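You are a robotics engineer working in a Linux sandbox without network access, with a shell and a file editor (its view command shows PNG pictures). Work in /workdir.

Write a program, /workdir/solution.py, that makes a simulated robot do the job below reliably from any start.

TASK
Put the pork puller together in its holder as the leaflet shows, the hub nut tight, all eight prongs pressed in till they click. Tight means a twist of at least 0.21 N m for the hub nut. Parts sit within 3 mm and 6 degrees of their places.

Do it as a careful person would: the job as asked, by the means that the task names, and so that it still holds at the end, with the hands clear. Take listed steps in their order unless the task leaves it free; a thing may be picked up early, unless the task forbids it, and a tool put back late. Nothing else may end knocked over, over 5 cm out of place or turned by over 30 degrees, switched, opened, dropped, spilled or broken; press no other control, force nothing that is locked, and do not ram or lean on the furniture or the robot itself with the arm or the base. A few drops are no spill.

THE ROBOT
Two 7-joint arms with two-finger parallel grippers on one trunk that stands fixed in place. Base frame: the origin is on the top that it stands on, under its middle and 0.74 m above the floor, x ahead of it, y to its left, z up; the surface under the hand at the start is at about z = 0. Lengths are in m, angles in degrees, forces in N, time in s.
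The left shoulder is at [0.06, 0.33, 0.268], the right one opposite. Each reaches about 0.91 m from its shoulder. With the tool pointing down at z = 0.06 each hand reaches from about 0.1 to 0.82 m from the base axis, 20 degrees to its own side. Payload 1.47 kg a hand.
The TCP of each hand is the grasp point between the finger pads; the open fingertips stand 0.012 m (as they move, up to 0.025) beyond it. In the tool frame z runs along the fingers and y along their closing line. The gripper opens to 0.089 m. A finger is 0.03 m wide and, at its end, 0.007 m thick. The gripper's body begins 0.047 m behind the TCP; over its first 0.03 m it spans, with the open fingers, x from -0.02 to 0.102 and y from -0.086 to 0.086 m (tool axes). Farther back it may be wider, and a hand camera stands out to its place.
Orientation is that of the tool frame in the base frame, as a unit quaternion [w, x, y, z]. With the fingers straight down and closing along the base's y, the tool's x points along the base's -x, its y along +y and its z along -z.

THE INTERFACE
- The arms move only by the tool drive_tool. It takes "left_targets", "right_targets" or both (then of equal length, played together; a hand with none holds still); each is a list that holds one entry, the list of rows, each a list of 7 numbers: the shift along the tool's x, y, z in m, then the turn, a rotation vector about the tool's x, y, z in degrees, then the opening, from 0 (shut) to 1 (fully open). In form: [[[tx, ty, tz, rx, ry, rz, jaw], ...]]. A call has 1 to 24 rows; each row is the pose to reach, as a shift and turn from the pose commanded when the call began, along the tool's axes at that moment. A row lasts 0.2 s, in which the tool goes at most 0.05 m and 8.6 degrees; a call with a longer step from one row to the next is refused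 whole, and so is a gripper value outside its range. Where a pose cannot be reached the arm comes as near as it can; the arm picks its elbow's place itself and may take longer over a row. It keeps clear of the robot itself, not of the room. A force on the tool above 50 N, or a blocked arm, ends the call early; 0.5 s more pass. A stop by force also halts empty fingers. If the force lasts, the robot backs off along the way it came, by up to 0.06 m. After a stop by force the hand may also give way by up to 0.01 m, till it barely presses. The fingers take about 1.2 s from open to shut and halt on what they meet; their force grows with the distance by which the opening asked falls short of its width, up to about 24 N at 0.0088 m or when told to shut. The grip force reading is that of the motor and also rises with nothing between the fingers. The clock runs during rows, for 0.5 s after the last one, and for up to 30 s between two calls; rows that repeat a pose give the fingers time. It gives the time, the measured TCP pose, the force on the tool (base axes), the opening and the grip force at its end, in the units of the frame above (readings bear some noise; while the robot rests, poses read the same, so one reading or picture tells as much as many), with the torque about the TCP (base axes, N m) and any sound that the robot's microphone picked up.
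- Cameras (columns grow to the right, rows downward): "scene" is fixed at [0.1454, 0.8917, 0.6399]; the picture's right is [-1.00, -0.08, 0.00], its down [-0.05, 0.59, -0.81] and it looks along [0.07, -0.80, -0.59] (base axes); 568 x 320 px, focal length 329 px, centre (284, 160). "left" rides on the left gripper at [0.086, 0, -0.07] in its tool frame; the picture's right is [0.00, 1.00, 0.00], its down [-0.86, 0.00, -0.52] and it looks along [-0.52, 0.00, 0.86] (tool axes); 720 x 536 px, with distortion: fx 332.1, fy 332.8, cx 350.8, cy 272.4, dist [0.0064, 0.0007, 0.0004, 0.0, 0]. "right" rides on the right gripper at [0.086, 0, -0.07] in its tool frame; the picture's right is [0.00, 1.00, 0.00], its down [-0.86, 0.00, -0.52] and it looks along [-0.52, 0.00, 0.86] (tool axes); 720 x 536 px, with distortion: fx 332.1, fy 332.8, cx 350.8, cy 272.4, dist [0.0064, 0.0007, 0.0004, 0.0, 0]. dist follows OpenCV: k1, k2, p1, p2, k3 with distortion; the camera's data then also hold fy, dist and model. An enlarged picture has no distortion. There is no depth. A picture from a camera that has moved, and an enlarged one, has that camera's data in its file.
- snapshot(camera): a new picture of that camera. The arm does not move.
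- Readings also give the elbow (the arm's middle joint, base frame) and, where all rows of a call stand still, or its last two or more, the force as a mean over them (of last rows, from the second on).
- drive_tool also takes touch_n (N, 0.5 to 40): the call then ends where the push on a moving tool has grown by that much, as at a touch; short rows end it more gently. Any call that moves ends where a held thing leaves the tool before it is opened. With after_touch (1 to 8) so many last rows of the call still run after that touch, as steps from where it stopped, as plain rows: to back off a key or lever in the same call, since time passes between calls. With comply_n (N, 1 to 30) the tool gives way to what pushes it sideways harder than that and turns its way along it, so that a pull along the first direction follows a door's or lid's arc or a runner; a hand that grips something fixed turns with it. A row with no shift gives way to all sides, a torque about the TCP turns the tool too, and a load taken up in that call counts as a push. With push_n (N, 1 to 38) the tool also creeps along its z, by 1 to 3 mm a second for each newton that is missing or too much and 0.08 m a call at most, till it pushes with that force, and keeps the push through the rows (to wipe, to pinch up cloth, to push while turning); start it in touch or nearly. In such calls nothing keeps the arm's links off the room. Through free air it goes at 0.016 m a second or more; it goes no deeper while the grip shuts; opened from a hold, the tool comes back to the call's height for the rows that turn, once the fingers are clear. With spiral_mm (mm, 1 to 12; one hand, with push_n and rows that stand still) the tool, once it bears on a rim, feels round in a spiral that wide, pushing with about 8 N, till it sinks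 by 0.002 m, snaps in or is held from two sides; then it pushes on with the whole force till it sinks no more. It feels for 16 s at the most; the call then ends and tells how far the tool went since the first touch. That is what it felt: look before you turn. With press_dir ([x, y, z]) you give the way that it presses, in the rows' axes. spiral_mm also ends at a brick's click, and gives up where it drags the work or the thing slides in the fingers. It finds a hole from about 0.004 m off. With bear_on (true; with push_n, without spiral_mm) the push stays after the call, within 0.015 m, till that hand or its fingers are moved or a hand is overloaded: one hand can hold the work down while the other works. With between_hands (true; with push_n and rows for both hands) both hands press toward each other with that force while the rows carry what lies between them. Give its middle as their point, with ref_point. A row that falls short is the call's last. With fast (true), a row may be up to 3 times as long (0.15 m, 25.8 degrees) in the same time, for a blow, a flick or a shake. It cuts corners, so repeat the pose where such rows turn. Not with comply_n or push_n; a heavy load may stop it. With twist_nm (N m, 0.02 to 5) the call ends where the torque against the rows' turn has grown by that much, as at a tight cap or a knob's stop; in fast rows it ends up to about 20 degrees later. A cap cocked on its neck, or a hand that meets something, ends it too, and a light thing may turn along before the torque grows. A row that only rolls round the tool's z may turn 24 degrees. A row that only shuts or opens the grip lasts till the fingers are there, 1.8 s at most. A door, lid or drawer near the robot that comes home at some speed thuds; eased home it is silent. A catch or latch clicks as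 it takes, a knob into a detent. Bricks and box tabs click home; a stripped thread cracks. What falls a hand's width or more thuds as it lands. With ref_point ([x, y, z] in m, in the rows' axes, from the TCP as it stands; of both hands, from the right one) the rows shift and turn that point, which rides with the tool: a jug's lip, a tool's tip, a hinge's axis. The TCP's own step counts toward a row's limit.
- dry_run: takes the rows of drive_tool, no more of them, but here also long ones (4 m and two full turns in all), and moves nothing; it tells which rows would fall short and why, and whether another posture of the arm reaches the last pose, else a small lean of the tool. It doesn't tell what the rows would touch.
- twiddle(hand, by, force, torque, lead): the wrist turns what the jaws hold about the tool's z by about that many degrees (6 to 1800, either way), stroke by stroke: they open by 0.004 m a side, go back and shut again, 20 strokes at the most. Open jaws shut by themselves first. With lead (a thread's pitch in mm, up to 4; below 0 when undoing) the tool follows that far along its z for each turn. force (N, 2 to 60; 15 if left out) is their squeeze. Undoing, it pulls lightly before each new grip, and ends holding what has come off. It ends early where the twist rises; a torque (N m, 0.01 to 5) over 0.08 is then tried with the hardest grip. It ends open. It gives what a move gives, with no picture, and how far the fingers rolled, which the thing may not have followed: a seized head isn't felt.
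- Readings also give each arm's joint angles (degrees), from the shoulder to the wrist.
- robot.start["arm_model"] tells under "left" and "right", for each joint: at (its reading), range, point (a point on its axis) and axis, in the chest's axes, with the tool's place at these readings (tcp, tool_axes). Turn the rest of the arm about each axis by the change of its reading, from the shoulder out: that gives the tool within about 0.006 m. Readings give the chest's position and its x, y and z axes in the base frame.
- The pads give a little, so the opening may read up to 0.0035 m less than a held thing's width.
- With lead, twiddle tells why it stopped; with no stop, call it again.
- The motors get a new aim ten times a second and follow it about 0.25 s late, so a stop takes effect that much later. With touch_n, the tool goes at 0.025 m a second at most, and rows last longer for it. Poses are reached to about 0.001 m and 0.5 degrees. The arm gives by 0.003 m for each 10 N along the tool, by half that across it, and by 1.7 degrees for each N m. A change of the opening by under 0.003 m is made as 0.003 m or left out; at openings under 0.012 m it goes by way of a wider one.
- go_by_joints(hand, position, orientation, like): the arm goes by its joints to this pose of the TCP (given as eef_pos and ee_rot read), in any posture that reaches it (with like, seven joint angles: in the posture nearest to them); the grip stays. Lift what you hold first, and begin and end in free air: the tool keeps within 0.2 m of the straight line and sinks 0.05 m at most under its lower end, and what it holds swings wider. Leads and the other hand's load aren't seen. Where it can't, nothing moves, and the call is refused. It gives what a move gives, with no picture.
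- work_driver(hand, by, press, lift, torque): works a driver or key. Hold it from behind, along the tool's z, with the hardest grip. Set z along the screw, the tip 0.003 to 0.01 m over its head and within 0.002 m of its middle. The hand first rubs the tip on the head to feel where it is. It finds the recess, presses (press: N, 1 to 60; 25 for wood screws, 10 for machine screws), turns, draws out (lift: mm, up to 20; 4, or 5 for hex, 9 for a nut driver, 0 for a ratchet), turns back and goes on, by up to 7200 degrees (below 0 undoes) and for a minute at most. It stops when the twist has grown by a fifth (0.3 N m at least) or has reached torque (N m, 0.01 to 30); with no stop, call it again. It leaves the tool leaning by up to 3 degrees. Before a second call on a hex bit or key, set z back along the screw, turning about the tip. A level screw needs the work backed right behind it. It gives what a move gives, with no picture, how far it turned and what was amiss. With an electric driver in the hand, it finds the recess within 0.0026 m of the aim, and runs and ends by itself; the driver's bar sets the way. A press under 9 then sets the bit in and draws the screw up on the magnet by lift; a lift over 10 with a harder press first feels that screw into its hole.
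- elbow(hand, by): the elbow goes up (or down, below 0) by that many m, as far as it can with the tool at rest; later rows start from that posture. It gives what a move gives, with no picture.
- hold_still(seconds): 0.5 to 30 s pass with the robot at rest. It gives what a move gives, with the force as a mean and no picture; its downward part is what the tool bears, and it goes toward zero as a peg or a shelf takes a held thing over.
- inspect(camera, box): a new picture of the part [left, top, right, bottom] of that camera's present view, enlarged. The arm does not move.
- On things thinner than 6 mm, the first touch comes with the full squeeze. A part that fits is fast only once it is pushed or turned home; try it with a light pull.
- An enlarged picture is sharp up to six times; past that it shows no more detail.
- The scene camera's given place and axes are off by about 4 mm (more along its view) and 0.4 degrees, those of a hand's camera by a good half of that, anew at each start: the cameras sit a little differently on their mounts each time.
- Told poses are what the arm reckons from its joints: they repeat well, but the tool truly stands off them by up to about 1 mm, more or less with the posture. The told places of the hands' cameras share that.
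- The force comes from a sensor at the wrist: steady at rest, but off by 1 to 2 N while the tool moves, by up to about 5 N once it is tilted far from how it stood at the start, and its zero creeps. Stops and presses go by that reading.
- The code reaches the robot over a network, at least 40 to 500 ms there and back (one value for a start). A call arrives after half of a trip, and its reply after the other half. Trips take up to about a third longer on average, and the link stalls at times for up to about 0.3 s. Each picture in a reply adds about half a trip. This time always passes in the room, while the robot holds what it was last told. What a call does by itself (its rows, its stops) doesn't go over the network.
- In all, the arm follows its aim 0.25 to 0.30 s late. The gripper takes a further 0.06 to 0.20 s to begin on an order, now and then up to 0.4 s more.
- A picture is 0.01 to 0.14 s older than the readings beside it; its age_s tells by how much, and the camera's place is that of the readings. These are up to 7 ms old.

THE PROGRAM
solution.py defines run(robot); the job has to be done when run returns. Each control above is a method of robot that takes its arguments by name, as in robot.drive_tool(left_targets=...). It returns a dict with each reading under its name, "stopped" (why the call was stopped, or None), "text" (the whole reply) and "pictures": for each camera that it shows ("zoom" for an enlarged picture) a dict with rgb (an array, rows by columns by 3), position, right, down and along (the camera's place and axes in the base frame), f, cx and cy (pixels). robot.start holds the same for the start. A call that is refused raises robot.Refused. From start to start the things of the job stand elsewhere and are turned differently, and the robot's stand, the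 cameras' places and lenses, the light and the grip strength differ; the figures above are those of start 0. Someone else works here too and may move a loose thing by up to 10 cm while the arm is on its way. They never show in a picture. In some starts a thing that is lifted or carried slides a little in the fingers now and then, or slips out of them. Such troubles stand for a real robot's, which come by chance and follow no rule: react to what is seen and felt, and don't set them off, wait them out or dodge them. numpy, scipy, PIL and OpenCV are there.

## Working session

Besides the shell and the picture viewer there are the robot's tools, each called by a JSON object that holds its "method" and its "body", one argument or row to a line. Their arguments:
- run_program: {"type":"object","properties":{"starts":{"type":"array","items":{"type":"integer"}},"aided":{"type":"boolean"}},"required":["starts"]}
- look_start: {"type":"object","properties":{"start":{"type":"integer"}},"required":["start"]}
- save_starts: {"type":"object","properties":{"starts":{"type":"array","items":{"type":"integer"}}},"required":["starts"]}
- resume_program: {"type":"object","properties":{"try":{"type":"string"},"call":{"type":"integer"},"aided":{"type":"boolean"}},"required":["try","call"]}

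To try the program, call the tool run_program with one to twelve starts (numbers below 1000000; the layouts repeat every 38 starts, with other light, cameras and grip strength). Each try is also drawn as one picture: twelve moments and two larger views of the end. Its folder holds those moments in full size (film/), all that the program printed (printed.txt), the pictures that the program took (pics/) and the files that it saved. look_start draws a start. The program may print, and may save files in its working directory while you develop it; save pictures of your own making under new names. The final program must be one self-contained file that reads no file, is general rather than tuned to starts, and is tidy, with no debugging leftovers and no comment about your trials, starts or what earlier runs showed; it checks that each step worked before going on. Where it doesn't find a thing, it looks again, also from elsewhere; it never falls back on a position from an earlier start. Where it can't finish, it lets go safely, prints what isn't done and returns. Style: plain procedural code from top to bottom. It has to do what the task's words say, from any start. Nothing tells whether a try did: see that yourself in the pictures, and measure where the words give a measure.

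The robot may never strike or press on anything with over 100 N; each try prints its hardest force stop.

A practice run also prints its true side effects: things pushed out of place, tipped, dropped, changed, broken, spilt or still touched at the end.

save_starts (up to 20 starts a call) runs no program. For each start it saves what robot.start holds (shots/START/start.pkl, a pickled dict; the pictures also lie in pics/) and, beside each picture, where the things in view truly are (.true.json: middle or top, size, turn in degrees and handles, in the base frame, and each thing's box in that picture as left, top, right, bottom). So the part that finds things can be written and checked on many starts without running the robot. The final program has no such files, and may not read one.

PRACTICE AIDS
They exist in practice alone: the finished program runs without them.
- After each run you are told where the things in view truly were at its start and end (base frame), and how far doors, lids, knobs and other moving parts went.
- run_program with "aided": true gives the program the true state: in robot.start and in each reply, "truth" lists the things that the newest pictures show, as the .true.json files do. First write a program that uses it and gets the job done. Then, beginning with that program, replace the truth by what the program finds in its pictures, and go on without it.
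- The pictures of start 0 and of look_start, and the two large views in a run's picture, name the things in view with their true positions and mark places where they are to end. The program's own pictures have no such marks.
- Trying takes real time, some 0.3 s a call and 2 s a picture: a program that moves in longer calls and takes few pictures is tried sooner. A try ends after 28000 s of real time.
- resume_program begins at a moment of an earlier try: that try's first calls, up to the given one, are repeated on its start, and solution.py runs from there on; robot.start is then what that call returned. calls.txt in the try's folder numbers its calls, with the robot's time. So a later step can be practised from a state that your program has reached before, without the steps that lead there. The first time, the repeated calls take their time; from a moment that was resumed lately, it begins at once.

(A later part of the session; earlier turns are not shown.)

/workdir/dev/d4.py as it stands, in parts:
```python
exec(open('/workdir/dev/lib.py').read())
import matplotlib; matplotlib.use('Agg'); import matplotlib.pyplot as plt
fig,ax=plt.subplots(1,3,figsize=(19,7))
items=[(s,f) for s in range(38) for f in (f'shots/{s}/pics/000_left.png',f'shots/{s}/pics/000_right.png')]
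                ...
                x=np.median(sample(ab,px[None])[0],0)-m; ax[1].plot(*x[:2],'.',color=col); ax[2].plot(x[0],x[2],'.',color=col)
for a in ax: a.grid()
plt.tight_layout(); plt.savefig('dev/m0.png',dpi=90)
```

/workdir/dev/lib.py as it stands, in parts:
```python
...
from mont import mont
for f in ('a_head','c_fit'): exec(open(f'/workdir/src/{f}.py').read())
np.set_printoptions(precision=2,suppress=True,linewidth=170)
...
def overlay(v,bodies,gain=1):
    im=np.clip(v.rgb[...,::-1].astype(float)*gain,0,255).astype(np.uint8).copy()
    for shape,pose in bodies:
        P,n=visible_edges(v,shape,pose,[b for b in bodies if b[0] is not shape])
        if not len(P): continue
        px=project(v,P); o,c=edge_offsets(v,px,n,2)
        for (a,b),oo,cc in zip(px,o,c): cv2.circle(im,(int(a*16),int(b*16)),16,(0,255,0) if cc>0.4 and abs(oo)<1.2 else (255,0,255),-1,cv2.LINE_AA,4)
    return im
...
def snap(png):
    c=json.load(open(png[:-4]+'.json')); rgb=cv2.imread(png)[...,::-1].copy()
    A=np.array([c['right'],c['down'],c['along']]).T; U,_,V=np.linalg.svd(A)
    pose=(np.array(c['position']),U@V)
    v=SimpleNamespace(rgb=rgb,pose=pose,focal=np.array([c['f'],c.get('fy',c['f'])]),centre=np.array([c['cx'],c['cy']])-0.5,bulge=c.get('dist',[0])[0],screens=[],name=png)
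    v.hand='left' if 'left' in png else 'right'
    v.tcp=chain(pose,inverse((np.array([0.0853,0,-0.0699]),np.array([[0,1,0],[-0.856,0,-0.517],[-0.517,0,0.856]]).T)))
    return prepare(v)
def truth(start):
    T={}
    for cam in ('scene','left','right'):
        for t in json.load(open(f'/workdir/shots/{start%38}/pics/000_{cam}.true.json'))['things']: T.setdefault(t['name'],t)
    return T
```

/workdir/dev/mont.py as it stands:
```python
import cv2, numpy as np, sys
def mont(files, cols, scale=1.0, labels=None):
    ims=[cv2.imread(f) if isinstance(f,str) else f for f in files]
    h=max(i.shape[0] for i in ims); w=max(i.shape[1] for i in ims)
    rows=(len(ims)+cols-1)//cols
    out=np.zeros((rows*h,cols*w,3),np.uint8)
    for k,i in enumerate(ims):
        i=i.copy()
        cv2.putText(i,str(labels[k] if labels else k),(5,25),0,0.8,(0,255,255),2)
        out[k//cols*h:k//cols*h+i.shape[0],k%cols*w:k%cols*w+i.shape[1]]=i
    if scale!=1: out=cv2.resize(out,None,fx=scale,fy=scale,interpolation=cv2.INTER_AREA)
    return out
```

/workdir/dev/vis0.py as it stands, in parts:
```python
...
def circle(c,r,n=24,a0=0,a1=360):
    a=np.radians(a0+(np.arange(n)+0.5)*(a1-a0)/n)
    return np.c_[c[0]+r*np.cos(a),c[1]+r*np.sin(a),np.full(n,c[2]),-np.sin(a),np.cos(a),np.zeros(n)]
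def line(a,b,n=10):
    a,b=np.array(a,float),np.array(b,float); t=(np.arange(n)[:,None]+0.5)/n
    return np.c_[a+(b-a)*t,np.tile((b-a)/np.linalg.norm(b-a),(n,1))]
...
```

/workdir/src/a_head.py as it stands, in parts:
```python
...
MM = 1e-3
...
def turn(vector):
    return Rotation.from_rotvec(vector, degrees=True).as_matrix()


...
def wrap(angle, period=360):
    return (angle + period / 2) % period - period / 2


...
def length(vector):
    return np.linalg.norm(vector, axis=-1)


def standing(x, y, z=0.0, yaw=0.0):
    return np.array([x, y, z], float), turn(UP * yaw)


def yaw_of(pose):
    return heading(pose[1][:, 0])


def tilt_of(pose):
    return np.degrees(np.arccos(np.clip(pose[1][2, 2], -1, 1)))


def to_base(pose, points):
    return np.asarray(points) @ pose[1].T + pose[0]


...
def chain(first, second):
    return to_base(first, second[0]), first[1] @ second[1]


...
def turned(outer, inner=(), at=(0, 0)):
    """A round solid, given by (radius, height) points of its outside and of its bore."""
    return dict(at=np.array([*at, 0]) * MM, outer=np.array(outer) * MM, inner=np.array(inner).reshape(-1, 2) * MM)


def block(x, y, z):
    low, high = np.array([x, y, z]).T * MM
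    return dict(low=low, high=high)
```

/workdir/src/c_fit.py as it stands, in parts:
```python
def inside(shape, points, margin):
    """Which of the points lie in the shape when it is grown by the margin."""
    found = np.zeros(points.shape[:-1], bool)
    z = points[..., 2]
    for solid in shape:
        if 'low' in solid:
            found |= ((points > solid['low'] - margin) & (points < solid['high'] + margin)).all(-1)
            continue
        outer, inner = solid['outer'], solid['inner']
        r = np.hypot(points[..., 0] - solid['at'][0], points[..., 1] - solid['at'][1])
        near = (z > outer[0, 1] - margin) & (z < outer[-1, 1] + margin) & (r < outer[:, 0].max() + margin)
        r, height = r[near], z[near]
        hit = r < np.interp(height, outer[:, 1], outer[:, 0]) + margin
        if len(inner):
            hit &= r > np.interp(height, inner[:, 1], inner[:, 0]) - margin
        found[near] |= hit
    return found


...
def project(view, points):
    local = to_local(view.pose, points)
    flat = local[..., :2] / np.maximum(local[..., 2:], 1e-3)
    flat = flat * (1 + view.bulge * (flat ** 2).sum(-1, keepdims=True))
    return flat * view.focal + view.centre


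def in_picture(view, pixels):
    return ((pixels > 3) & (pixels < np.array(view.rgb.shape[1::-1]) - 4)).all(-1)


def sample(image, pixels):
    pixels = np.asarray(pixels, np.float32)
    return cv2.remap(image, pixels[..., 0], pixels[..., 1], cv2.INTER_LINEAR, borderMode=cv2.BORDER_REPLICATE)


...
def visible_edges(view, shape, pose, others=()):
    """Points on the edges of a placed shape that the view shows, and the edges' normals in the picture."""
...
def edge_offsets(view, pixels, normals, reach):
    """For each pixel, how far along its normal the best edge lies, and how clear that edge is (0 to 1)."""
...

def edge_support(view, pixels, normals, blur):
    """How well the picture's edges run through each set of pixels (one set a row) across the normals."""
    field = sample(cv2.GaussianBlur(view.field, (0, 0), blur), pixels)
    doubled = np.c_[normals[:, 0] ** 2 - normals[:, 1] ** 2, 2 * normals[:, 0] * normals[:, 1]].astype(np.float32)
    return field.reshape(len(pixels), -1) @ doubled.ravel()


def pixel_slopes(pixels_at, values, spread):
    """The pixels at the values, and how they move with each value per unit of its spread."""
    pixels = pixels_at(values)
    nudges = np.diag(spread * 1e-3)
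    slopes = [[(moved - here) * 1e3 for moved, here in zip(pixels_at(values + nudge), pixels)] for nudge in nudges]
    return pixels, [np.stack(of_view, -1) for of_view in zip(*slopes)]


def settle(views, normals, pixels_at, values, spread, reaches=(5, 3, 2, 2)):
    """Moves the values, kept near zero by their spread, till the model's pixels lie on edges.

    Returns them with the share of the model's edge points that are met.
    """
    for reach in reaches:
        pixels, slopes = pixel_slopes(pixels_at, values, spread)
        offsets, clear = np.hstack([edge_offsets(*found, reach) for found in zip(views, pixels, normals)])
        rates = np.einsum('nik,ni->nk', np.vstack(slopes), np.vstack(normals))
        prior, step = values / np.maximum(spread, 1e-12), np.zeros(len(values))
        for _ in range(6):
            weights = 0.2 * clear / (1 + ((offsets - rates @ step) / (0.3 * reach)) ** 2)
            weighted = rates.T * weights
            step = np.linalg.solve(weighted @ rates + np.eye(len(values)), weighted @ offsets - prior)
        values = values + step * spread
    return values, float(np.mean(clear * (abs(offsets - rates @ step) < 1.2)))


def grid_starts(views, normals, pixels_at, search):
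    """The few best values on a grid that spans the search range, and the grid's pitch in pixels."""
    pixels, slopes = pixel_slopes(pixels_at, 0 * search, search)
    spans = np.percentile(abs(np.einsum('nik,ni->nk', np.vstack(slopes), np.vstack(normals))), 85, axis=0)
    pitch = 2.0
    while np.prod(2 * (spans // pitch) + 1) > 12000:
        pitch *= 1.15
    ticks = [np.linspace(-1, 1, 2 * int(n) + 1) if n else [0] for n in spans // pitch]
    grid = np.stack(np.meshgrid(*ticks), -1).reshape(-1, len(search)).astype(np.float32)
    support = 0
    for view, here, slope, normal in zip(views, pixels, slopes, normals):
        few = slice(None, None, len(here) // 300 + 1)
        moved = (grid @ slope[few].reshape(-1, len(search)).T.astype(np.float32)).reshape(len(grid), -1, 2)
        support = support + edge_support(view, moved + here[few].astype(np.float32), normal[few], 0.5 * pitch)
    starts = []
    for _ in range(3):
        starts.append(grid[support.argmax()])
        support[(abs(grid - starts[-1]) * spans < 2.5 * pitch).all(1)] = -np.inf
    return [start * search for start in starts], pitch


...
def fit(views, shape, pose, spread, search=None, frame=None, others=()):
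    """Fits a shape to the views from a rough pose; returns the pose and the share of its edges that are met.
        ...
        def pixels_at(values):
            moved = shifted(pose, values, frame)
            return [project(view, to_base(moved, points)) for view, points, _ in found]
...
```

View /workdir/dev/m0.png

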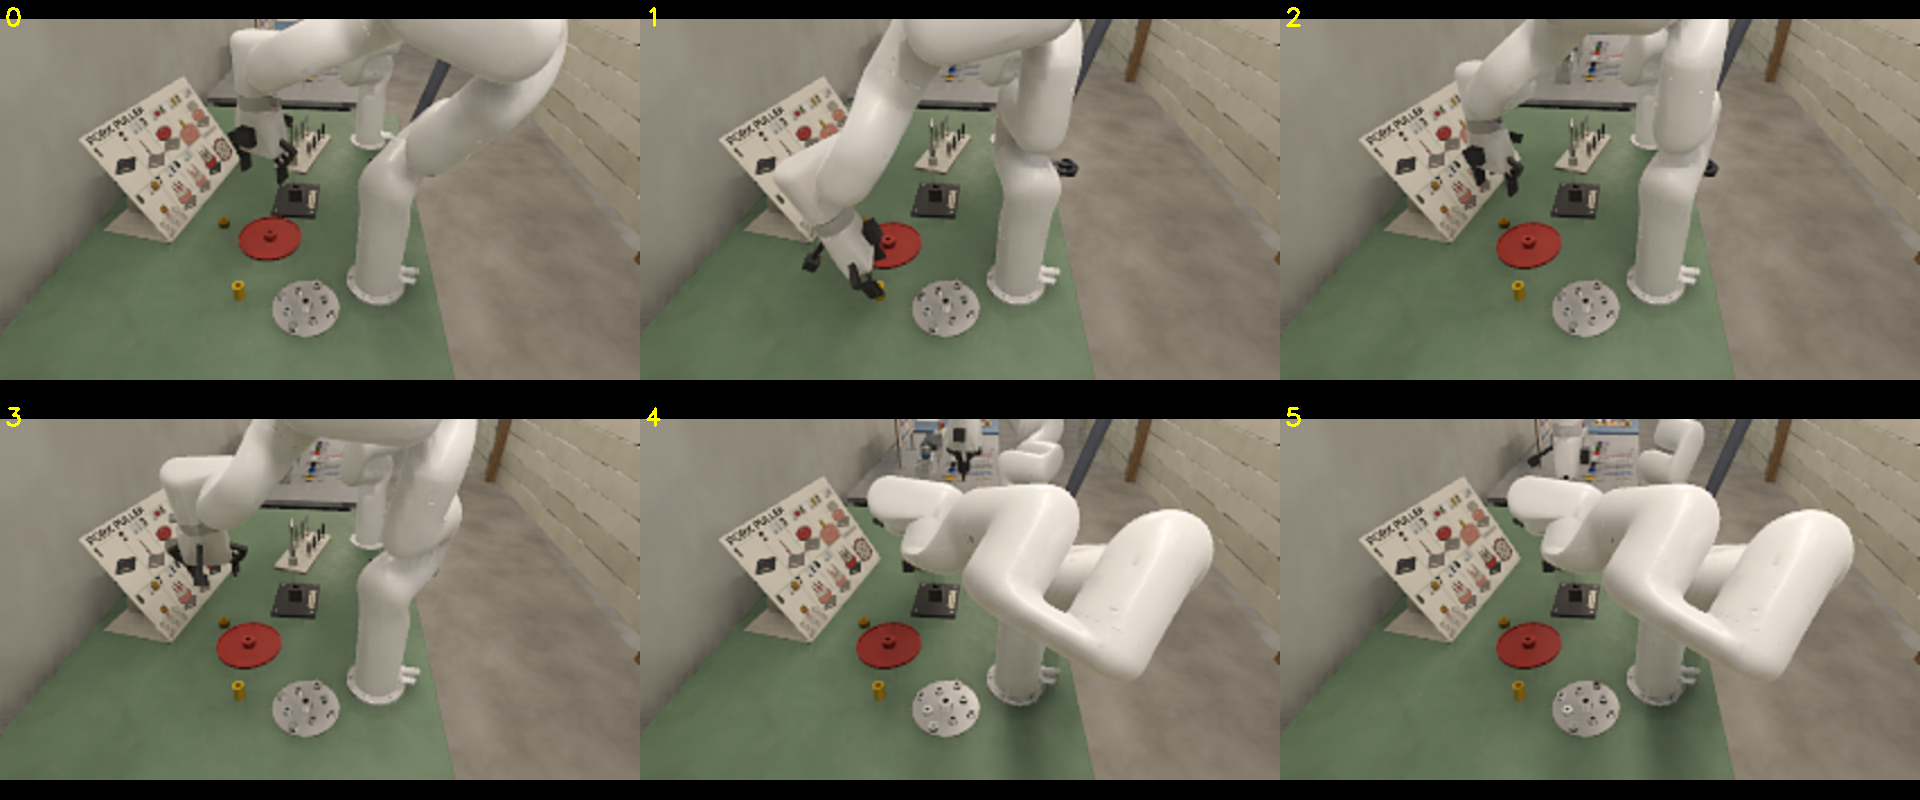

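```bash
cd /workdir; python3 - <<'EOF'
s=open('dev/d4.py').read()
s=s.replace("import matplotlib; matplotlib.use('Agg'); import matplotlib.pyplot as plt\nfig,ax=plt.subplots(1,3,figsize=(19,7))","""
class A:
    def __init__(s,x,y):
        s.im=np.full((600,600,3),255,np.uint8); s.x=x; s.y=y
        for t in np.arange(-2,2.01,0.2 if x[1]-x[0]>1.1 else 0.1):
            u,v=s.m(t,t); cv2.line(s.im,(u,0),(u,600),(220,220,220)); cv2.line(s.im,(0,v),(600,v),(220,220,220)); cv2.putText(s.im,'%.1f'%t,(u,595),0,0.35,0); cv2.putText(s.im,'%.1f'%t,(2,v),0,0.35,0)
    def m(s,a,b): return int((a-s.x[0])/(s.x[1]-s.x[0])*600),int(600-(b-s.y[0])/(s.y[1]-s.y[0])*600)
    def plot(s,a,b,f,color='g'):
        c=dict(g=(0,160,0),r=(0,0,255),y=(0,220,220),orange=(0,140,255),gray=(100,100,100),b=(255,0,0))[color]
        for x,y in zip(np.atleast_1d(a),np.atleast_1d(b)): cv2.circle(s.im,s.m(x,y),0 if ',' in f else 2,c,-1)
ax=[A((-.6,.2),(-.6,.2)),A((-.4,1.8),(-1.6,.6)),A((-.4,1.8),(-1.6,1.4))]""")
s=s[:s.index('for a in ax')]+"cv2.imwrite('dev/m0.png',np.hstack([a.im for a in ax]))"
open('dev/d4.py','w').write(s)
EOF
python3 dev/d4.py
```

```text
(no output)
```

View /workdir/dev/m0.png

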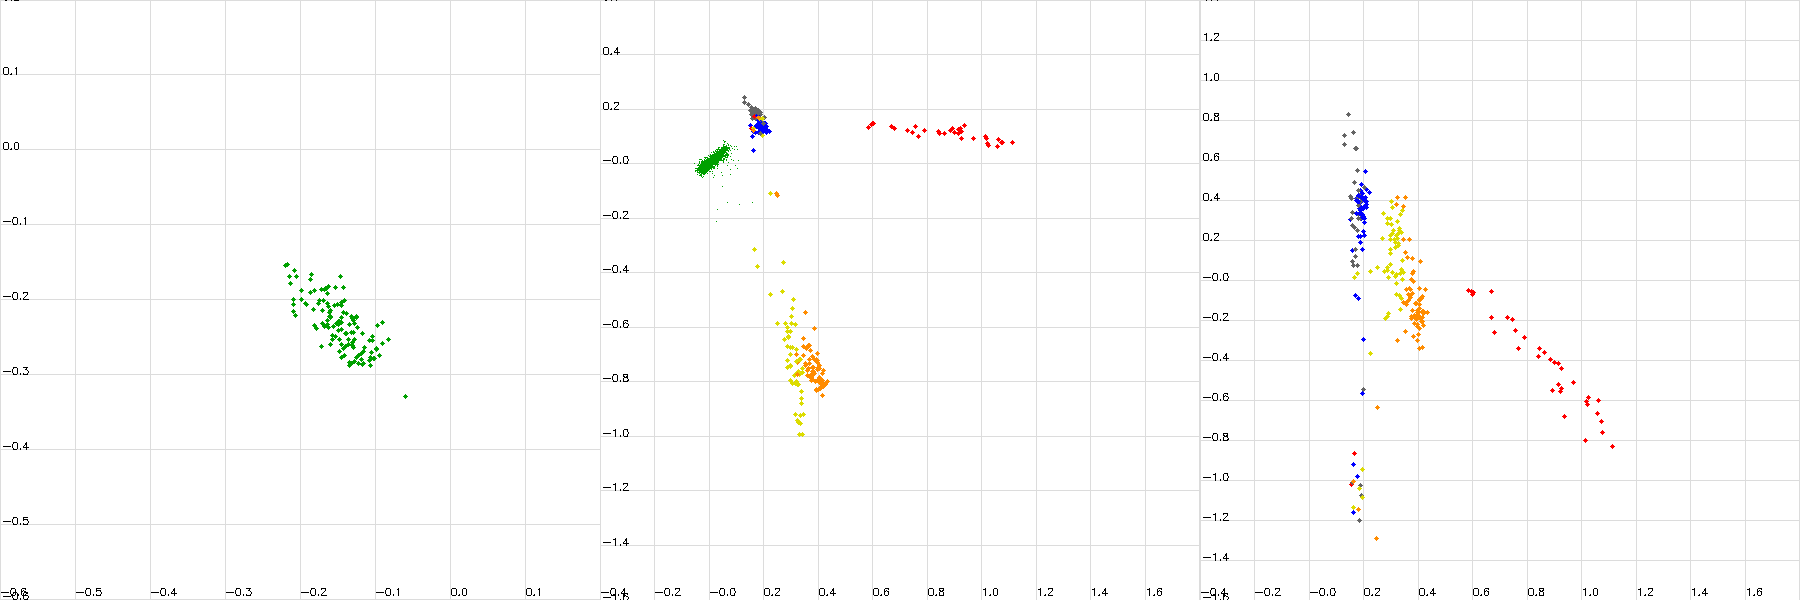

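```bash
cd /workdir; cat > src/b_shapes.py <<'EOF'

def prong_shape(height):
    return [turned([(3.9, 0), (4.5, 0.6), (4.5, 10), (6, 10), (6, height - 14), (2.9, height - 0.9), (0, height)])]


def around(radius, angle):
    return radius * np.cos(np.radians(angle)), radius * np.sin(np.radians(angle))


SOCKETS = {'short': [around(39, 45 + 90 * k) for k in range(4)], 'long': [around(56, 90 * k) for k in range(4)]}
RACK_PLACES = {'shaft': (-102.5, 0, 14)}
RACK_PLACES.update({f'{kind} prong {k + 1}': (48 * k - 37.5, y, 15)
                    for kind, y in (('short', -30), ('long', 30)) for k in range(4)})
PRONGS = [name for name in RACK_PLACES if 'prong' in name]
SHAPES = {
    'holder': [block((-58, 58), (-74, 74), (0, 12)), block((-18, 18), (-18, 18), (12, 51.5)),
               block((-8.4, 8.4), (-8.4, 8.4), (51.5, 51.5)), block((-52, -36), (-40, 40), (12.1, 12.1)),
               *[turned([(4.6, 13.3)], at=(x, y)) for x in (-47, 47) for y in (-62, 62)]],
    'rack': [block((-132.5, 132.5), (-55, 55), (0, 13)),
             turned([(14.6, 13), (14.6, 44)], [(9.5, 44)], RACK_PLACES['shaft'][:2]),
             *[turned([(9.4, 13), (9.4, 25)], at=RACK_PLACES[name][:2]) for name in PRONGS]],
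    'leaflet': [block((-210, 210), (0, 0), (0, 320))],
    'shaft': [block((-6, 6), (-6, 6), (1.5, 44.5)),
              turned([(6, 44.5), (6, 50), (12, 50), (12, 58), (6, 58), (6, 136), (4, 138), (4, 155), (3.1, 156)])],
    'guard': [turned([(16, 3.3), (16, 22)], [(6.4, 22)]),
              turned([(78, 0), (78, 9.3)], [(6.4, 0), (6.4, 3.3), (75, 3.3), (75, 9.3)])],
    'sleeve': [turned([(12, 0), (12, 36)], [(7.4, 0), (6.4, 1), (6.4, 35), (7.4, 36)])],
    'disc': [turned([(68, 0), (68, 4), (14, 4), (14, 23.7)], [(6.4, 0), (6.4, 23.7)]),
             *[turned([(9, 4), (9, 15)], [(4.8, 14), (5.8, 15)], at) for ring in SOCKETS.values() for at in ring]],
    'nut': [turned([(14, 0), (14, 18)], [(4.3, 0), (4.3, 18)])],
    **{name: prong_shape(56 if 'short' in name else 78) for name in PRONGS},
}
LEAFLET_LEAN = turn([-35, 0, 0])


def fingertip(opening):
    """How far the fingertips stand beyond the TCP at this opening."""
    return 0.025 - 0.013 * ((opening - 0.015) / 0.074) ** 2


def finger_shape(opening):
    gap, tip = opening / 2 / MM, fingertip(opening) / MM
    layers = ((16, 7.5, tip - 46, tip), (9, 15, tip - 46, tip - 9), (16, 34, tip - 72, tip - 43))
    return [block((-half, half), sorted((side * gap, side * (gap + thick))), (back, front))
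            for side in (-1, 1) for half, thick, back, front in layers]

EOF
cat > src/d_find.py <<'EOF'

# ---------------------------------------------------------------- finding things by colour

def colour_masks(view):
    """Masks of the table's green, the parts' colours, and of all that the fingers leave in sight."""
    logs = np.log(cv2.GaussianBlur(view.rgb.astype(np.float32), (0, 0), 1.0) + 4)
    red, blue, light = logs[..., 0] - logs[..., 1], logs[..., 2] - logs[..., 1], logs[..., 1]
    seen = np.ones(light.shape, np.uint8)
    seen[-20:] = 0
    for shape, pose in view.screens:
        for solid in shape:
            corners = np.stack(np.meshgrid(*zip(solid['low'], solid['high'])), -1).reshape(-1, 3)
            cv2.fillConvexPoly(seen, cv2.convexHull(project(view, to_base(pose, corners)).astype(np.int32)), 0)
    masks = {'seen': cv2.erode(seen, np.ones((11, 11))) > 0,
             'green': (red + blue < -0.17) & (red < 0.01) & (blue > -0.5),
             'red': (red > 0.25) & (blue > -0.3),
             'yellow': (red > 0.03) & (blue < -0.5)}
    grey = ~(masks['green'] | masks['red'] | masks['yellow'])
    table = np.median(light[masks['green']]) if masks['green'].any() else 4.5
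    masks.update(dark=grey & (light < table - 0.1), pale=grey & (light > table - 0.25))
    return {colour: (mask & masks['seen']).astype(np.float32) for colour, mask in masks.items()}


CELL = 4 * MM
MAP = np.stack(np.meshgrid(np.arange(-0.2, 0.85, CELL), np.arange(-1, 1, CELL), [8 * MM], indexing='ij'), -1)[:, :, 0]


def table_map(views):
    """The views' colour masks laid on the table; green seen from anywhere beats what hides it from elsewhere."""
    layers = dict.fromkeys(views[0].masks, 0)
    for view in views:
        pixels = project(view, MAP)
        for colour, mask in view.masks.items():
            layers[colour] = np.maximum(layers[colour], sample(mask, pixels) * in_picture(view, pixels))
    return {colour: layer if colour in ('green', 'seen') else layer * (1 - layers['green'])
            for colour, layer in layers.items()}


def footprint_guesses(layers, colour, reach_of, yaws):
    """The best few places and yaws for a patch of a colour with green around it.

    reach_of(x, y) tells how many mm a point of the thing's frame lies outside the patch (nan: no matter).
    """
    ticks = np.arange(-62, 63) * CELL
    offsets = np.stack(np.meshgrid(ticks, ticks, [0], indexing='ij'), -1)[:, :, 0]
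    best, best_yaw = np.full(MAP.shape[:2], -1.0), np.zeros(MAP.shape[:2])
    for yaw in yaws:
        local = offsets @ turn(UP * yaw) / MM
        reach = reach_of(local[..., 0], local[..., 1])
        patch, rim = (reach < -2) & (reach > -40), (reach > 4) & (reach < 24)
        score = (cv2.filter2D(layers[colour] - layers['green'], -1, patch / patch.sum())
                 + cv2.filter2D(layers['green'] - layers[colour], -1, rim / rim.sum()))
        best_yaw[score > best] = yaw
        best = np.maximum(best, score)
    guesses = []
    while len(guesses) < 4 and best.max() > 0.6:
        cell = np.unravel_index(best.argmax(), best.shape)
        guesses.append((*MAP[cell][:2], best_yaw[cell]))
        best[length(MAP - MAP[cell]) < 0.06] = -1
    return guesses


def on_plane(view, pixel, height):
    way = view.pose[1] @ np.r_[(pixel - view.centre) / view.focal, 1]
    return view.pose[0] + way * (height - view.pose[0][2]) / min(way[2], -0.05)


def yellow_spots(view, height):
    """The middles of small yellow patches with table around them."""
    count, labels, _, middles = cv2.connectedComponentsWithStats(view.masks['yellow'].astype(np.uint8))
    spots = []
    for label in range(1, count):
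        patch, spot = (labels == label).astype(np.uint8), on_plane(view, middles[label], height)
        area = patch.sum() * (length(spot - view.pose[0]) / view.focal[0] / MM) ** 2
        rim = cv2.dilate(patch, np.ones((15, 15))) > cv2.dilate(patch, np.ones((7, 7)))
        if 200 < area < 3500 and view.masks['green'][rim].mean() > 0.3:
            spots.append(spot)
    return spots


def rough_poses(name, views):
    """Poses that the colours suggest for a thing, each with the range (mm, degrees) to search around it."""
    if name in ('sleeve', 'nut'):
        height = SHAPES[name][0]['outer'][-1, 1] * 0.6
        return [(standing(*spot[:2]), 8, 0) for view in views for spot in yellow_spots(view, height)]
    layers = table_map(views)
    if name in ('guard', 'disc'):
        colour, radius, yaws = ('red', 78, [0]) if name == 'guard' else ('pale', 68, [0, 30, 60])
        guesses = footprint_guesses(layers, colour, lambda x, y: np.hypot(x, y) - radius, [0])
        return [(standing(x, y, 0, yaw), 12, 15 * (name == 'disc')) for x, y, _ in guesses for yaw in yaws]
    if name == 'leaflet':
        guesses = footprint_guesses(layers, 'pale', lambda x, y: np.where(y < 40, np.maximum(abs(x) - 210, -y), np.nan),
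                                    range(-135, -44, 3))
        return [(chain(standing(x, y, 0, yaw), (0 * UP, LEAFLET_LEAN)), 30, 4) for x, y, yaw in guesses]
    colour, half = ('dark', (58, 74)) if name == 'holder' else ('pale', (132, 55))
    guesses = footprint_guesses(layers, colour, lambda x, y: np.maximum(abs(x) - half[0], abs(y) - half[1]),
                                range(0, 180, 5))
    return [(standing(x, y, 0, yaw + flip), 12, 6) for x, y, yaw in guesses for flip in (0, 180)]


def candidates(name, views, others=()):
    """Poses of a thing that fit the views, with their merit, the best first."""
    found = []
    for pose, shift, spin in rough_poses(name, views):
        ranges = [shift, shift, 0, 0, 0, spin]
        fits = [fit([view], SHAPES[name], pose, ranges, ranges, others=others) for view in views]
        found.append(max(fits, key=lambda entry: entry[1]))
    return sorted(found, key=lambda entry: -entry[1])

EOF
sed -i "s/for f in ('a_head','c_fit')/for f in ('a_head','b_shapes','c_fit','d_find')/" dev/lib.py
sed -i "s/^    return prepare(v)\nXX//" dev/lib.py
cat >> dev/lib.py <<'EOF'
def survey(d):
    V=[snap(f) for f in sorted(glob.glob(d+'/pics/0*.png')) if '000_' not in f][:4]
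    for v in V: v.screens=[(finger_shape(0.0888),v.tcp)]; v.masks=colour_masks(v)
    return V
NAMES=dict(guard='splash guard',sleeve='spacer sleeve',disc='prong disc',nut='hub nut',rack='drying rack',leaflet='leaflet')
def showmap(l):
    im=np.zeros(l['green'].shape+(3,))
    for k,c in dict(green=(0,120,0),red=(0,0,255),yellow=(0,255,255),pale=(200,200,200),dark=(100,0,0)).items(): im+=l[k][...,None]*c
    return np.clip(im,0,255).astype(np.uint8)[::-1,::-1]
EOF
cat > dev/d5.py <<'EOF'
exec(open('/workdir/dev/lib.py').read())
D=sorted(glob.glob('runs/01[12]_start*')); ims=[]
for d in D: ims.append(showmap(table_map(survey(d))))
cv2.imwrite('dev/m0.png',mont(ims[:12],4,0.95,[d[-2:] for d in D]))
V=survey('runs/012_start67'); T=truth(67); t=T['leaflet']
p=chain(standing(*t['centre'][:2],0,t['yaw']),(np.array([0,-.0965,0]),LEAFLET_LEAN))
ims=[]
for v in V[2:]:
    im=overlay(v,[(SHAPES['leaflet'],p)]); im[v.masks['seen']==0]//=2; im[v.masks['seen']==0]+=np.uint8([60,0,0]); ims.append(im)
cv2.imwrite('dev/m1.png',mont(ims,2,1.2))
EOF
python3 dev/d5.py
```

```text
(no output)
```

View /workdir/dev/m0.png

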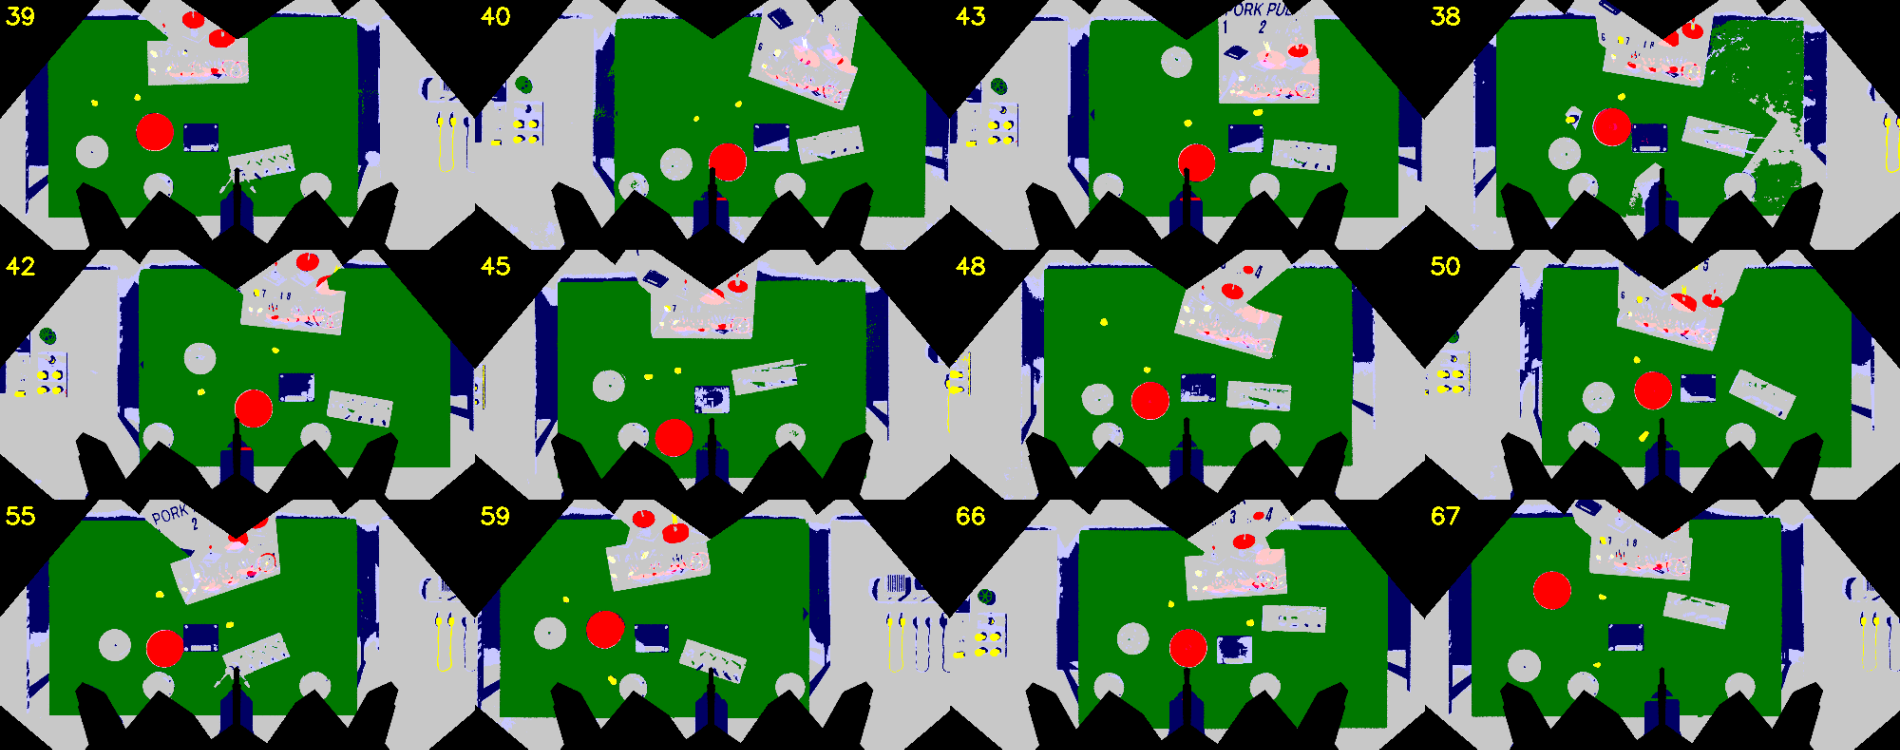

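View /workdir/dev/m1.png

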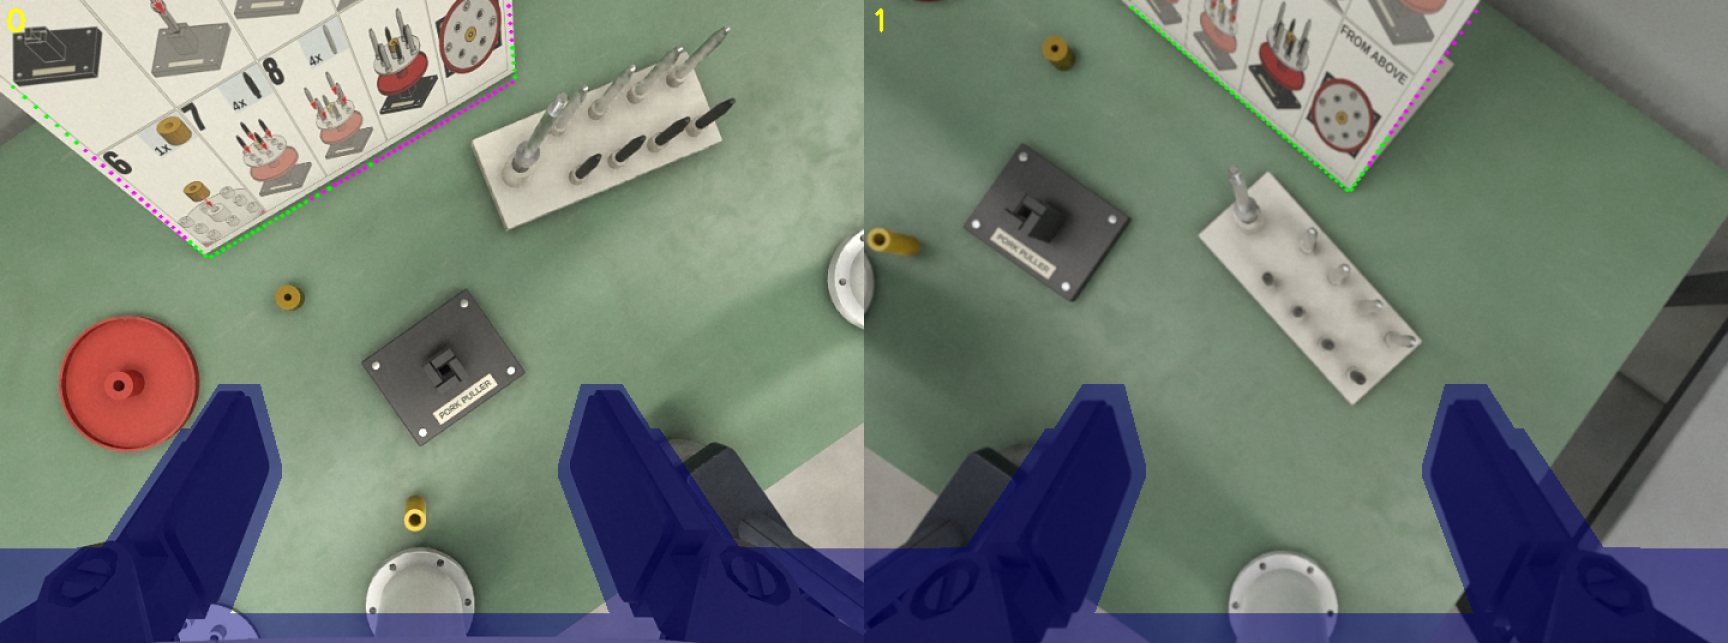

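```bash
cd /workdir; python3 - <<'EOF'
s=open('src/d_find.py').read()
old=s[s.index("    masks = {'seen'"):s.index("    return {colour: (mask & masks")]
new="""    greenish = (red + blue < -0.2) & (red < 0.03) & (blue > -0.55)
    table = (np.median(red[greenish]), np.median(blue[greenish])) if greenish.mean() > 0.05 else (-0.15, -0.23)
    red, blue = red - table[0], blue - table[1]
    masks = {'seen': cv2.erode(seen, np.ones((11, 11))) > 0,
             'green': (red + blue < 0.2) & (abs(red - blue) < 0.2),
             'red': (red > 0.4) & (blue > -0.1),
             'yellow': (red > 0.18) & (blue < -0.28)}
    masks['grey'] = ~(masks['green'] | masks['red'] | masks['yellow'])
"""
s=s.replace(old,new).replace("red, blue, light = logs[..., 0] - logs[..., 1], logs[..., 2] - logs[..., 1], logs[..., 1]","red, blue = logs[..., 0] - logs[..., 1], logs[..., 2] - logs[..., 1]").replace("light.shape","red.shape")
s=s.replace("'pale'","'grey'").replace("colour, half = ('dark', (58, 74)) if name == 'holder' else ('grey', (132, 55))","half = SHAPES[name][0]['high'] / MM").replace("footprint_guesses(layers, colour, lambda x, y: np.maximum","footprint_guesses(layers, 'grey', lambda x, y: np.maximum")
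open('src/d_find.py','w').write(s)
s=open('dev/lib.py').read()
s=s.replace("pale=(200,200,200),dark=(100,0,0)","grey=(200,200,200)")
open('dev/lib.py','w').write(s)
EOF
cat > dev/d5.py <<'EOF'
exec(open('/workdir/dev/lib.py').read())
D=sorted(glob.glob('runs/01[12]_start*'))
for d in D:
    V=survey(d); s=int(d.split('start')[1]); T=truth(s); out=f'{s} '; t0=time.process_time(); others=[]
    for n in ('leaflet','holder','rack','guard','disc','sleeve','nut'):
        C=candidates(n,V,others); p,q=C[0]
        nxt=max([b for a,b in C if length(a[0]-p[0])>0.03]+[0])
        if n=='leaflet':
            r=[fit([v],SHAPES[n],p,[5,5,0,3,0,1],frame=(p[0],turn(UP*yaw_of(p)))) for v in V]
            tl=np.median([tilt_of(a) for a,b in r if b>0.5])
            p=chain(standing(*p[0][:2],0,yaw_of(p)),standing(0,0.0965))
        if n=='holder': out+=f'| holder {p[0][0]:.2f} {p[0][1]:.2f} y{yaw_of(p):.0f} q{q:.2f}/{C[1][1]:.2f}/{nxt:.2f} '
        elif NAMES[n] in T:
            t=T[NAMES[n]]; e=length(p[0][:2]-t['centre'][:2])*1e3
            out+=f'| {n} {e:.0f}'+(f" y{wrap(yaw_of(p)-t['yaw'],90 if n=='disc' else 360):.0f}" if n in('rack','disc','leaflet') else '')+f' q{q:.2f}/{nxt:.2f} '
        else: out+=f'| {n} ?{p[0][0]:.3f},{p[0][1]:.3f} q{q:.2f}/{nxt:.2f} '
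    print(out,'lean %.1f'%tl,'t%.0f'%(time.process_time()-t0),flush=True)
EOF
python3 dev/d5.py
```

```text
39 | leaflet 90 y0 q0.87/0.87 | holder 0.27 0.15 y0 q0.87/0.75/0.75 | rack 3 y-0 q0.77/0.50 | guard 1 q0.74/0.37 | disc 4 y0 q0.61/0.57 | sleeve 5 q0.92/0.56 | nut 3 q0.99/0.56  lean 34.7 t13
40 | leaflet 5 y0 q0.99/0.91 | holder 0.27 -0.25 y-0 q0.83/0.65/0.62 | rack 2 y0 q0.75/0.49 | guard 0 q0.63/0.52 | disc 7 y-1 q0.86/0.73 | sleeve 5 q0.93/0.66 | nut 1 q0.98/0.57  lean 30.7 t13
43 | leaflet 3 y-0 q0.95/0.90 | holder 0.27 -0.24 y0 q0.90/0.79/0.79 | rack 8 y-0 q0.85/0.62 | guard 6 q0.72/0.40 | disc 609 y-39 q0.82/0.75 | sleeve 2 q0.93/0.56 | nut 2 q0.91/0.56  lean 35.7 t13
38 | leaflet 2 y-0 q1.00/0.95 | holder 0.27 0.05 y-0 q0.88/0.72/0.57 | rack 1 y0 q0.79/0.59 | guard 2 q0.91/0.61 | disc 2 y1 q0.95/0.60 | sleeve 4 q0.67/0.54 | nut 3 q0.99/0.56  lean 33.9 t15
42 | leaflet 2 y0 q1.00/0.95 | holder 0.27 -0.25 y0 q0.88/0.80/0.80 | rack 2 y-179 q0.89/0.75 | guard 2 q0.69/0.36 | disc 380 y33 q0.88/0.76 | sleeve 1 q0.92/0.60 | nut 2 q0.99/0.58  lean 33.9 t13
45 | leaflet 1 y1 q0.96/0.87 | holder 0.22 0.00 y0 q0.93/0.73/0.60 | rack 2 y0 q0.71/0.57 | guard 4 q0.74/0.51 | disc 6 y0 q0.89/0.57 | sleeve 1 q0.96/0.61 | nut 1 q0.99/0.57  lean 33.9 t15
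48 | leaflet 3 y-1 q0.92/0.77 | holder 0.27 -0.05 y0 q0.83/0.65/0.52 | rack 1 y-1 q0.73/0.62 | guard 2 q0.74/0.45 | disc 3 y-0 q0.80/0.65 | sleeve 1 q0.94/0.54 | nut 2 q0.95/0.63  lean 34.5 t15
50 | leaflet 10 y0 q0.99/0.89 | holder 0.27 -0.15 y-0 q0.80/0.62/0.56 | rack 9 y-0 q0.69/0.50 | guard 4 q0.68/0.34 | disc 2 y-1 q0.80/0.61 | sleeve ?0.072,0.070 q0.88/0.55 | nut 1 q0.96/0.55  lean 34.4 t14
55 | leaflet 2 y-0 q1.00/0.89 | holder 0.27 0.15 y-0 q0.91/0.71/0.53 | rack ?0.192,-0.081 q0.68/0.54 | guard 2 q0.80/0.31 | disc 255 y37 q0.71/0.70 | sleeve 1 q0.89/0.83 | nut 0 q0.99/0.65  lean 33.0 t12
59 | leaflet 1 y0 q0.99/0.90 | holder 0.26 0.26 y-0 q0.81/0.62/0.53 | rack 7 y0 q0.80/0.64 | guard 1 q0.82/0.36 | disc 3 y-0 q0.75/0.53 | sleeve 10 q0.98/0.55 | nut 9 q0.98/0.60  lean 34.1 t14
66 | leaflet 18 y-0 q0.90/0.86 | holder 0.22 -0.20 y-0 q0.87/0.70/0.56 | rack 5 y-0 q0.72/0.53 | guard 2 q0.76/0.35 | disc 235 y39 q0.82/0.81 | sleeve 2 q0.94/0.50 | nut 4 q0.97/0.58  lean 37.2 t16
67 | leaflet 7 y0 q0.94/0.91 | holder 0.27 0.15 y0 q0.79/0.59/0.48 | rack 5 y0 q0.71/0.54 | guard 5 q0.76/0.37 | disc ?0.054,0.335 q0.85/0.57 | sleeve 6 q0.97/0.50 | nut 4 q0.99/0.61  lean 33.5 t15
74 | leaflet 3 y0 q0.94/0.93 | holder 0.27 -0.25 y-0 q0.83/0.65/0.57 | rack 3 y0 q0.70/0.61 | guard 3 q0.76/0.36 | disc 2 y-0 q0.86/0.60 | sleeve 4 q0.89/0.76 | nut 2 q0.99/0.60  lean 32.7 t15
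```

```bash
cd /workdir; python3 - <<'EOF'
s=open('src/c_fit.py').read()
old=s[s.index("def edge_support"):s.index("def pixel_slopes")]
new='''def doubled(normals):
    return np.c_[normals[:, 0] ** 2 - normals[:, 1] ** 2, 2 * normals[:, 0] * normals[:, 1]].astype(np.float32)


def edges_met(view, pixels, normals):
    """For each pixel, how surely an edge passes through it across its normal (0 to 1)."""
    offsets, clear = edge_offsets(view, pixels, normals, 2)
    field = sample(view.field, (pixels + offsets[:, None] * normals)[None])[0]
    return clear * (abs(offsets) < 1.2) * ((field * doubled(normals)).sum(1) > 0.8 * length(field))


'''
s=s.replace(old,new)
s=s.replace("    return values, float(np.mean(clear * (abs(offsets - rates @ step) < 1.2)))","    met = np.hstack([edges_met(*found) for found in zip(views, pixels_at(values), normals)])\n    return values, float(met.sum() / (len(met) + 10))")
s=s.replace("        support = support + edge_support(view, moved + here[few].astype(np.float32), normal[few], 0.5 * pitch)","        field = sample(cv2.GaussianBlur(view.field, (0, 0), 0.5 * pitch), moved + here[few].astype(np.float32))\n        support = support + field.reshape(len(grid), -1) @ doubled(normal[few]).ravel()")
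open('src/c_fit.py','w').write(s)
s=open('src/a_head.py').read()
s+='''
def set_at(shape, place):
    """The shape moved by so many mm."""
    return [{key: value + np.array(place) * MM if key in ('at', 'low', 'high') else value for key, value in solid.items()}
            for solid in shape]

'''
open('src/a_head.py','w').write(s)
s=open('src/c_fit.py').read()
s=s.replace("    z = points[..., 2]\n    for solid","    for solid").replace("        r = np.hypot(points[..., 0] - solid['at'][0], points[..., 1] - solid['at'][1])\n","        r, z = np.hypot(points[..., 0] - solid['at'][0], points[..., 1] - solid['at'][1]), points[..., 2] - solid['at'][2]\n")
open('src/c_fit.py','w').write(s)
s=open('src/b_shapes.py').read()
s=s.replace("LEAFLET_LEAN = turn([-35, 0, 0])","""FULL_RACK = SHAPES['rack'] + [solid for name, place in RACK_PLACES.items() for solid in set_at(SHAPES[name], place)]
LEAFLET_LEAN = turn([-34, 0, 0])
BASES = {'left': np.array([0.06, 0.33, 0]), 'right': np.array([0.06, -0.33, 0])}""")
open('src/b_shapes.py','w').write(s)
s=open('src/d_find.py').read()
s=s.replace("    guesses = []\n    while","    for base in BASES.values():\n        best[length(MAP - base) < 0.09] = -1\n    guesses = []\n    while")
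s=s.replace("guesses.append((*MAP[cell][:2], best_yaw[cell]))","guesses.append((*MAP[cell][:2], best_yaw[cell]))")
s=s.replace("while len(guesses) < 4 and best.max() > 0.6:","least = max(0.6, 0.75 * best.max())\n    while len(guesses) < 3 and best.max() > least:")
s=s[:s.index("def candidates")]+'''def candidates(name, views, others=()):
    """Poses of a thing that fit the views, with their merit, the best first."""
    shape, found = FULL_RACK if name == 'rack' else SHAPES[name], []
    for pose, shift, spin in rough_poses(name, views):
        ranges = [shift, shift, 0, 0, 0, spin]
        counts = np.array([len(visible_edges(view, shape, pose, others)[0]) for view in views])
        fits = [fit([views[k]], shape, pose, ranges, ranges, others=others) for k in np.argsort(-counts)[:2]]
        weights = np.sort(counts)[::-1][:2] + 1
        merits = np.array([merit for _, merit in fits])
        found.append((fits[np.argmax(merits * weights)][0], merits @ weights / weights.sum()))
    return sorted(found, key=lambda entry: -entry[1])

'''
open('src/d_find.py','w').write(s)
s=open('dev/d5.py').read()
s=s.replace("            p=chain(standing(*p[0]","            others=[([block((-210,210),(0,5),(0,320))],p)]\n            p=chain(standing(*p[0]").replace("{C[1][1]:.2f}","{C[1][1]:.2f}")
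open('dev/d5.py','w').write(s)
EOF
python3 dev/d5.py
```

```text
39 | leaflet 2 y-0 q0.82/0.62 | holder 0.27 0.15 y0 q0.74/0.45/0.30 | rack 2 y-0 q0.57/0.00 | guard 2 q0.46/0.00 | disc 4 y0 q0.33/0.00 | sleeve 3 q0.77/0.27 | nut 3 q0.80/0.31  lean 31.3 t8
40 | leaflet 5 y-0 q0.84/0.64 | holder 0.27 -0.25 y-0 q0.73/0.53/0.21 | rack 3 y-1 q0.37/0.00 | guard 0 q0.56/0.00 | disc 7 y-1 q0.58/0.00 | sleeve 5 q0.68/0.31 | nut 4 q0.60/0.34  lean 33.8 t8
43 | leaflet 1 y-0 q0.89/0.58 | holder 0.27 -0.24 y0 q0.77/0.59/0.33 | rack 3 y-1 q0.48/0.00 | guard 6 q0.61/0.00 | disc 1 y0 q0.52/0.15 | sleeve 2 q0.45/0.31 | nut 2 q0.69/0.24  lean 32.3 t9
38 | leaflet 4 y-0 q0.91/0.68 | holder 0.27 0.05 y-0 q0.74/0.56/0.25 | rack 1 y0 q0.61/0.00 | guard 2 q0.82/0.00 | disc 2 y1 q0.65/0.00 | sleeve 240 q0.28/0.18 | nut 3 q0.76/0.20  lean 33.3 t8
42 | leaflet 9 y1 q0.80/0.61 | holder 0.27 -0.25 y0 q0.74/0.58/0.34 | rack 2 y0 q0.52/0.00 | guard 2 q0.58/0.00 | disc 3 y-0 q0.43/0.00 | sleeve 1 q0.71/0.31 | nut 3 q0.78/0.28  lean 33.9 t7
45 | leaflet 1 y1 q0.83/0.62 | holder 0.22 0.00 y0 q0.78/0.59/0.31 | rack 3 y0 q0.57/0.00 | guard 4 q0.63/0.00 | disc 3 y0 q0.43/0.00 | sleeve 5 q0.74/0.35 | nut 4 q0.52/0.20  lean 32.8 t7
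48 | leaflet 8 y-0 q0.78/0.50 | holder 0.27 -0.05 y0 q0.73/0.54/0.37 | rack 2 y-0 q0.49/0.00 | guard 2 q0.70/0.00 | disc 3 y-0 q0.64/0.00 | sleeve 1 q0.78/0.29 | nut 2 q0.75/0.30  lean 32.6 t7
50 | leaflet 3 y0 q0.89/0.64 | holder 0.27 -0.15 y-0 q0.69/0.51/0.31 | rack 2 y-0 q0.45/0.00 | guard 1 q0.64/0.00 | disc 2 y-0 q0.56/0.00 | sleeve ?0.072,0.070 q0.39/0.34 | nut 5 q0.50/0.18  lean 32.8 t7
55 | leaflet 5 y-0 q0.88/0.65 | holder 0.27 0.15 y-0 q0.65/0.49/0.33 | rack ?0.192,-0.082 q0.48/0.00 | guard 3 q0.54/0.00 | disc 0 y-0 q0.33/0.00 | sleeve 1 q0.66/0.27 | nut 4 q0.77/0.40  lean 30.9 t7
59 | leaflet 2 y-0 q0.83/0.62 | holder 0.26 0.26 y-0 q0.71/0.50/0.14 | rack 7 y0 q0.54/0.00 | guard 4 q0.56/0.00 | disc 3 y-0 q0.48/0.00 | sleeve 5 q0.71/0.27 | nut 9 q0.77/0.29  lean 33.3 t6
66 | leaflet 3 y-0 q0.81/0.64 | holder 0.22 -0.20 y-0 q0.79/0.62/0.31 | rack 1 y-0 q0.39/0.00 | guard 2 q0.64/0.00 | disc 4 y-1 q0.46/0.00 | sleeve 2 q0.73/0.28 | nut 2 q0.42/0.34  lean 30.7 t7
67 | leaflet 9 y1 q0.82/0.66 | holder 0.27 0.15 y0 q0.69/0.49/0.12 | rack 5 y0 q0.53/0.00 | guard 4 q0.73/0.00 | disc ?0.149,0.579 q0.37/0.00 | sleeve 2 q0.81/0.25 | nut 4 q0.77/0.34  lean 32.6 t6
74 | leaflet 9 y0 q0.84/0.66 | holder 0.27 -0.25 y-0 q0.72/0.45/0.33 | rack 3 y0 q0.48/0.00 | guard 3 q0.66/0.00 | disc 2 y-0 q0.42/0.00 | sleeve 4 q0.72/0.28 | nut 5 q0.72/0.33  lean 32.9 t6
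```

```bash
cd /workdir; cat > dev/d6.py <<'EOF'
exec(open('/workdir/dev/lib.py').read())
V=survey('runs/012_start38'); ims=[]
for v in (V[0],V[2],V[1]):
    ims.append(v.rgb[...,::-1].copy())
for v in (V[0],V[2],V[1]):
    ims.append(showmap(v.masks)[::-1,::-1].copy()); print([ (s*1e3).round() for s in yellow_spots(v,0.02)])
cv2.imwrite('dev/m0.png',mont(ims,3,0.85))
EOF
python3 dev/d6.py
```

```text
[array([340., 401.,  20.]), array([440., 171.,  20.])]
[array([441., 170.,  20.])]
[]
```

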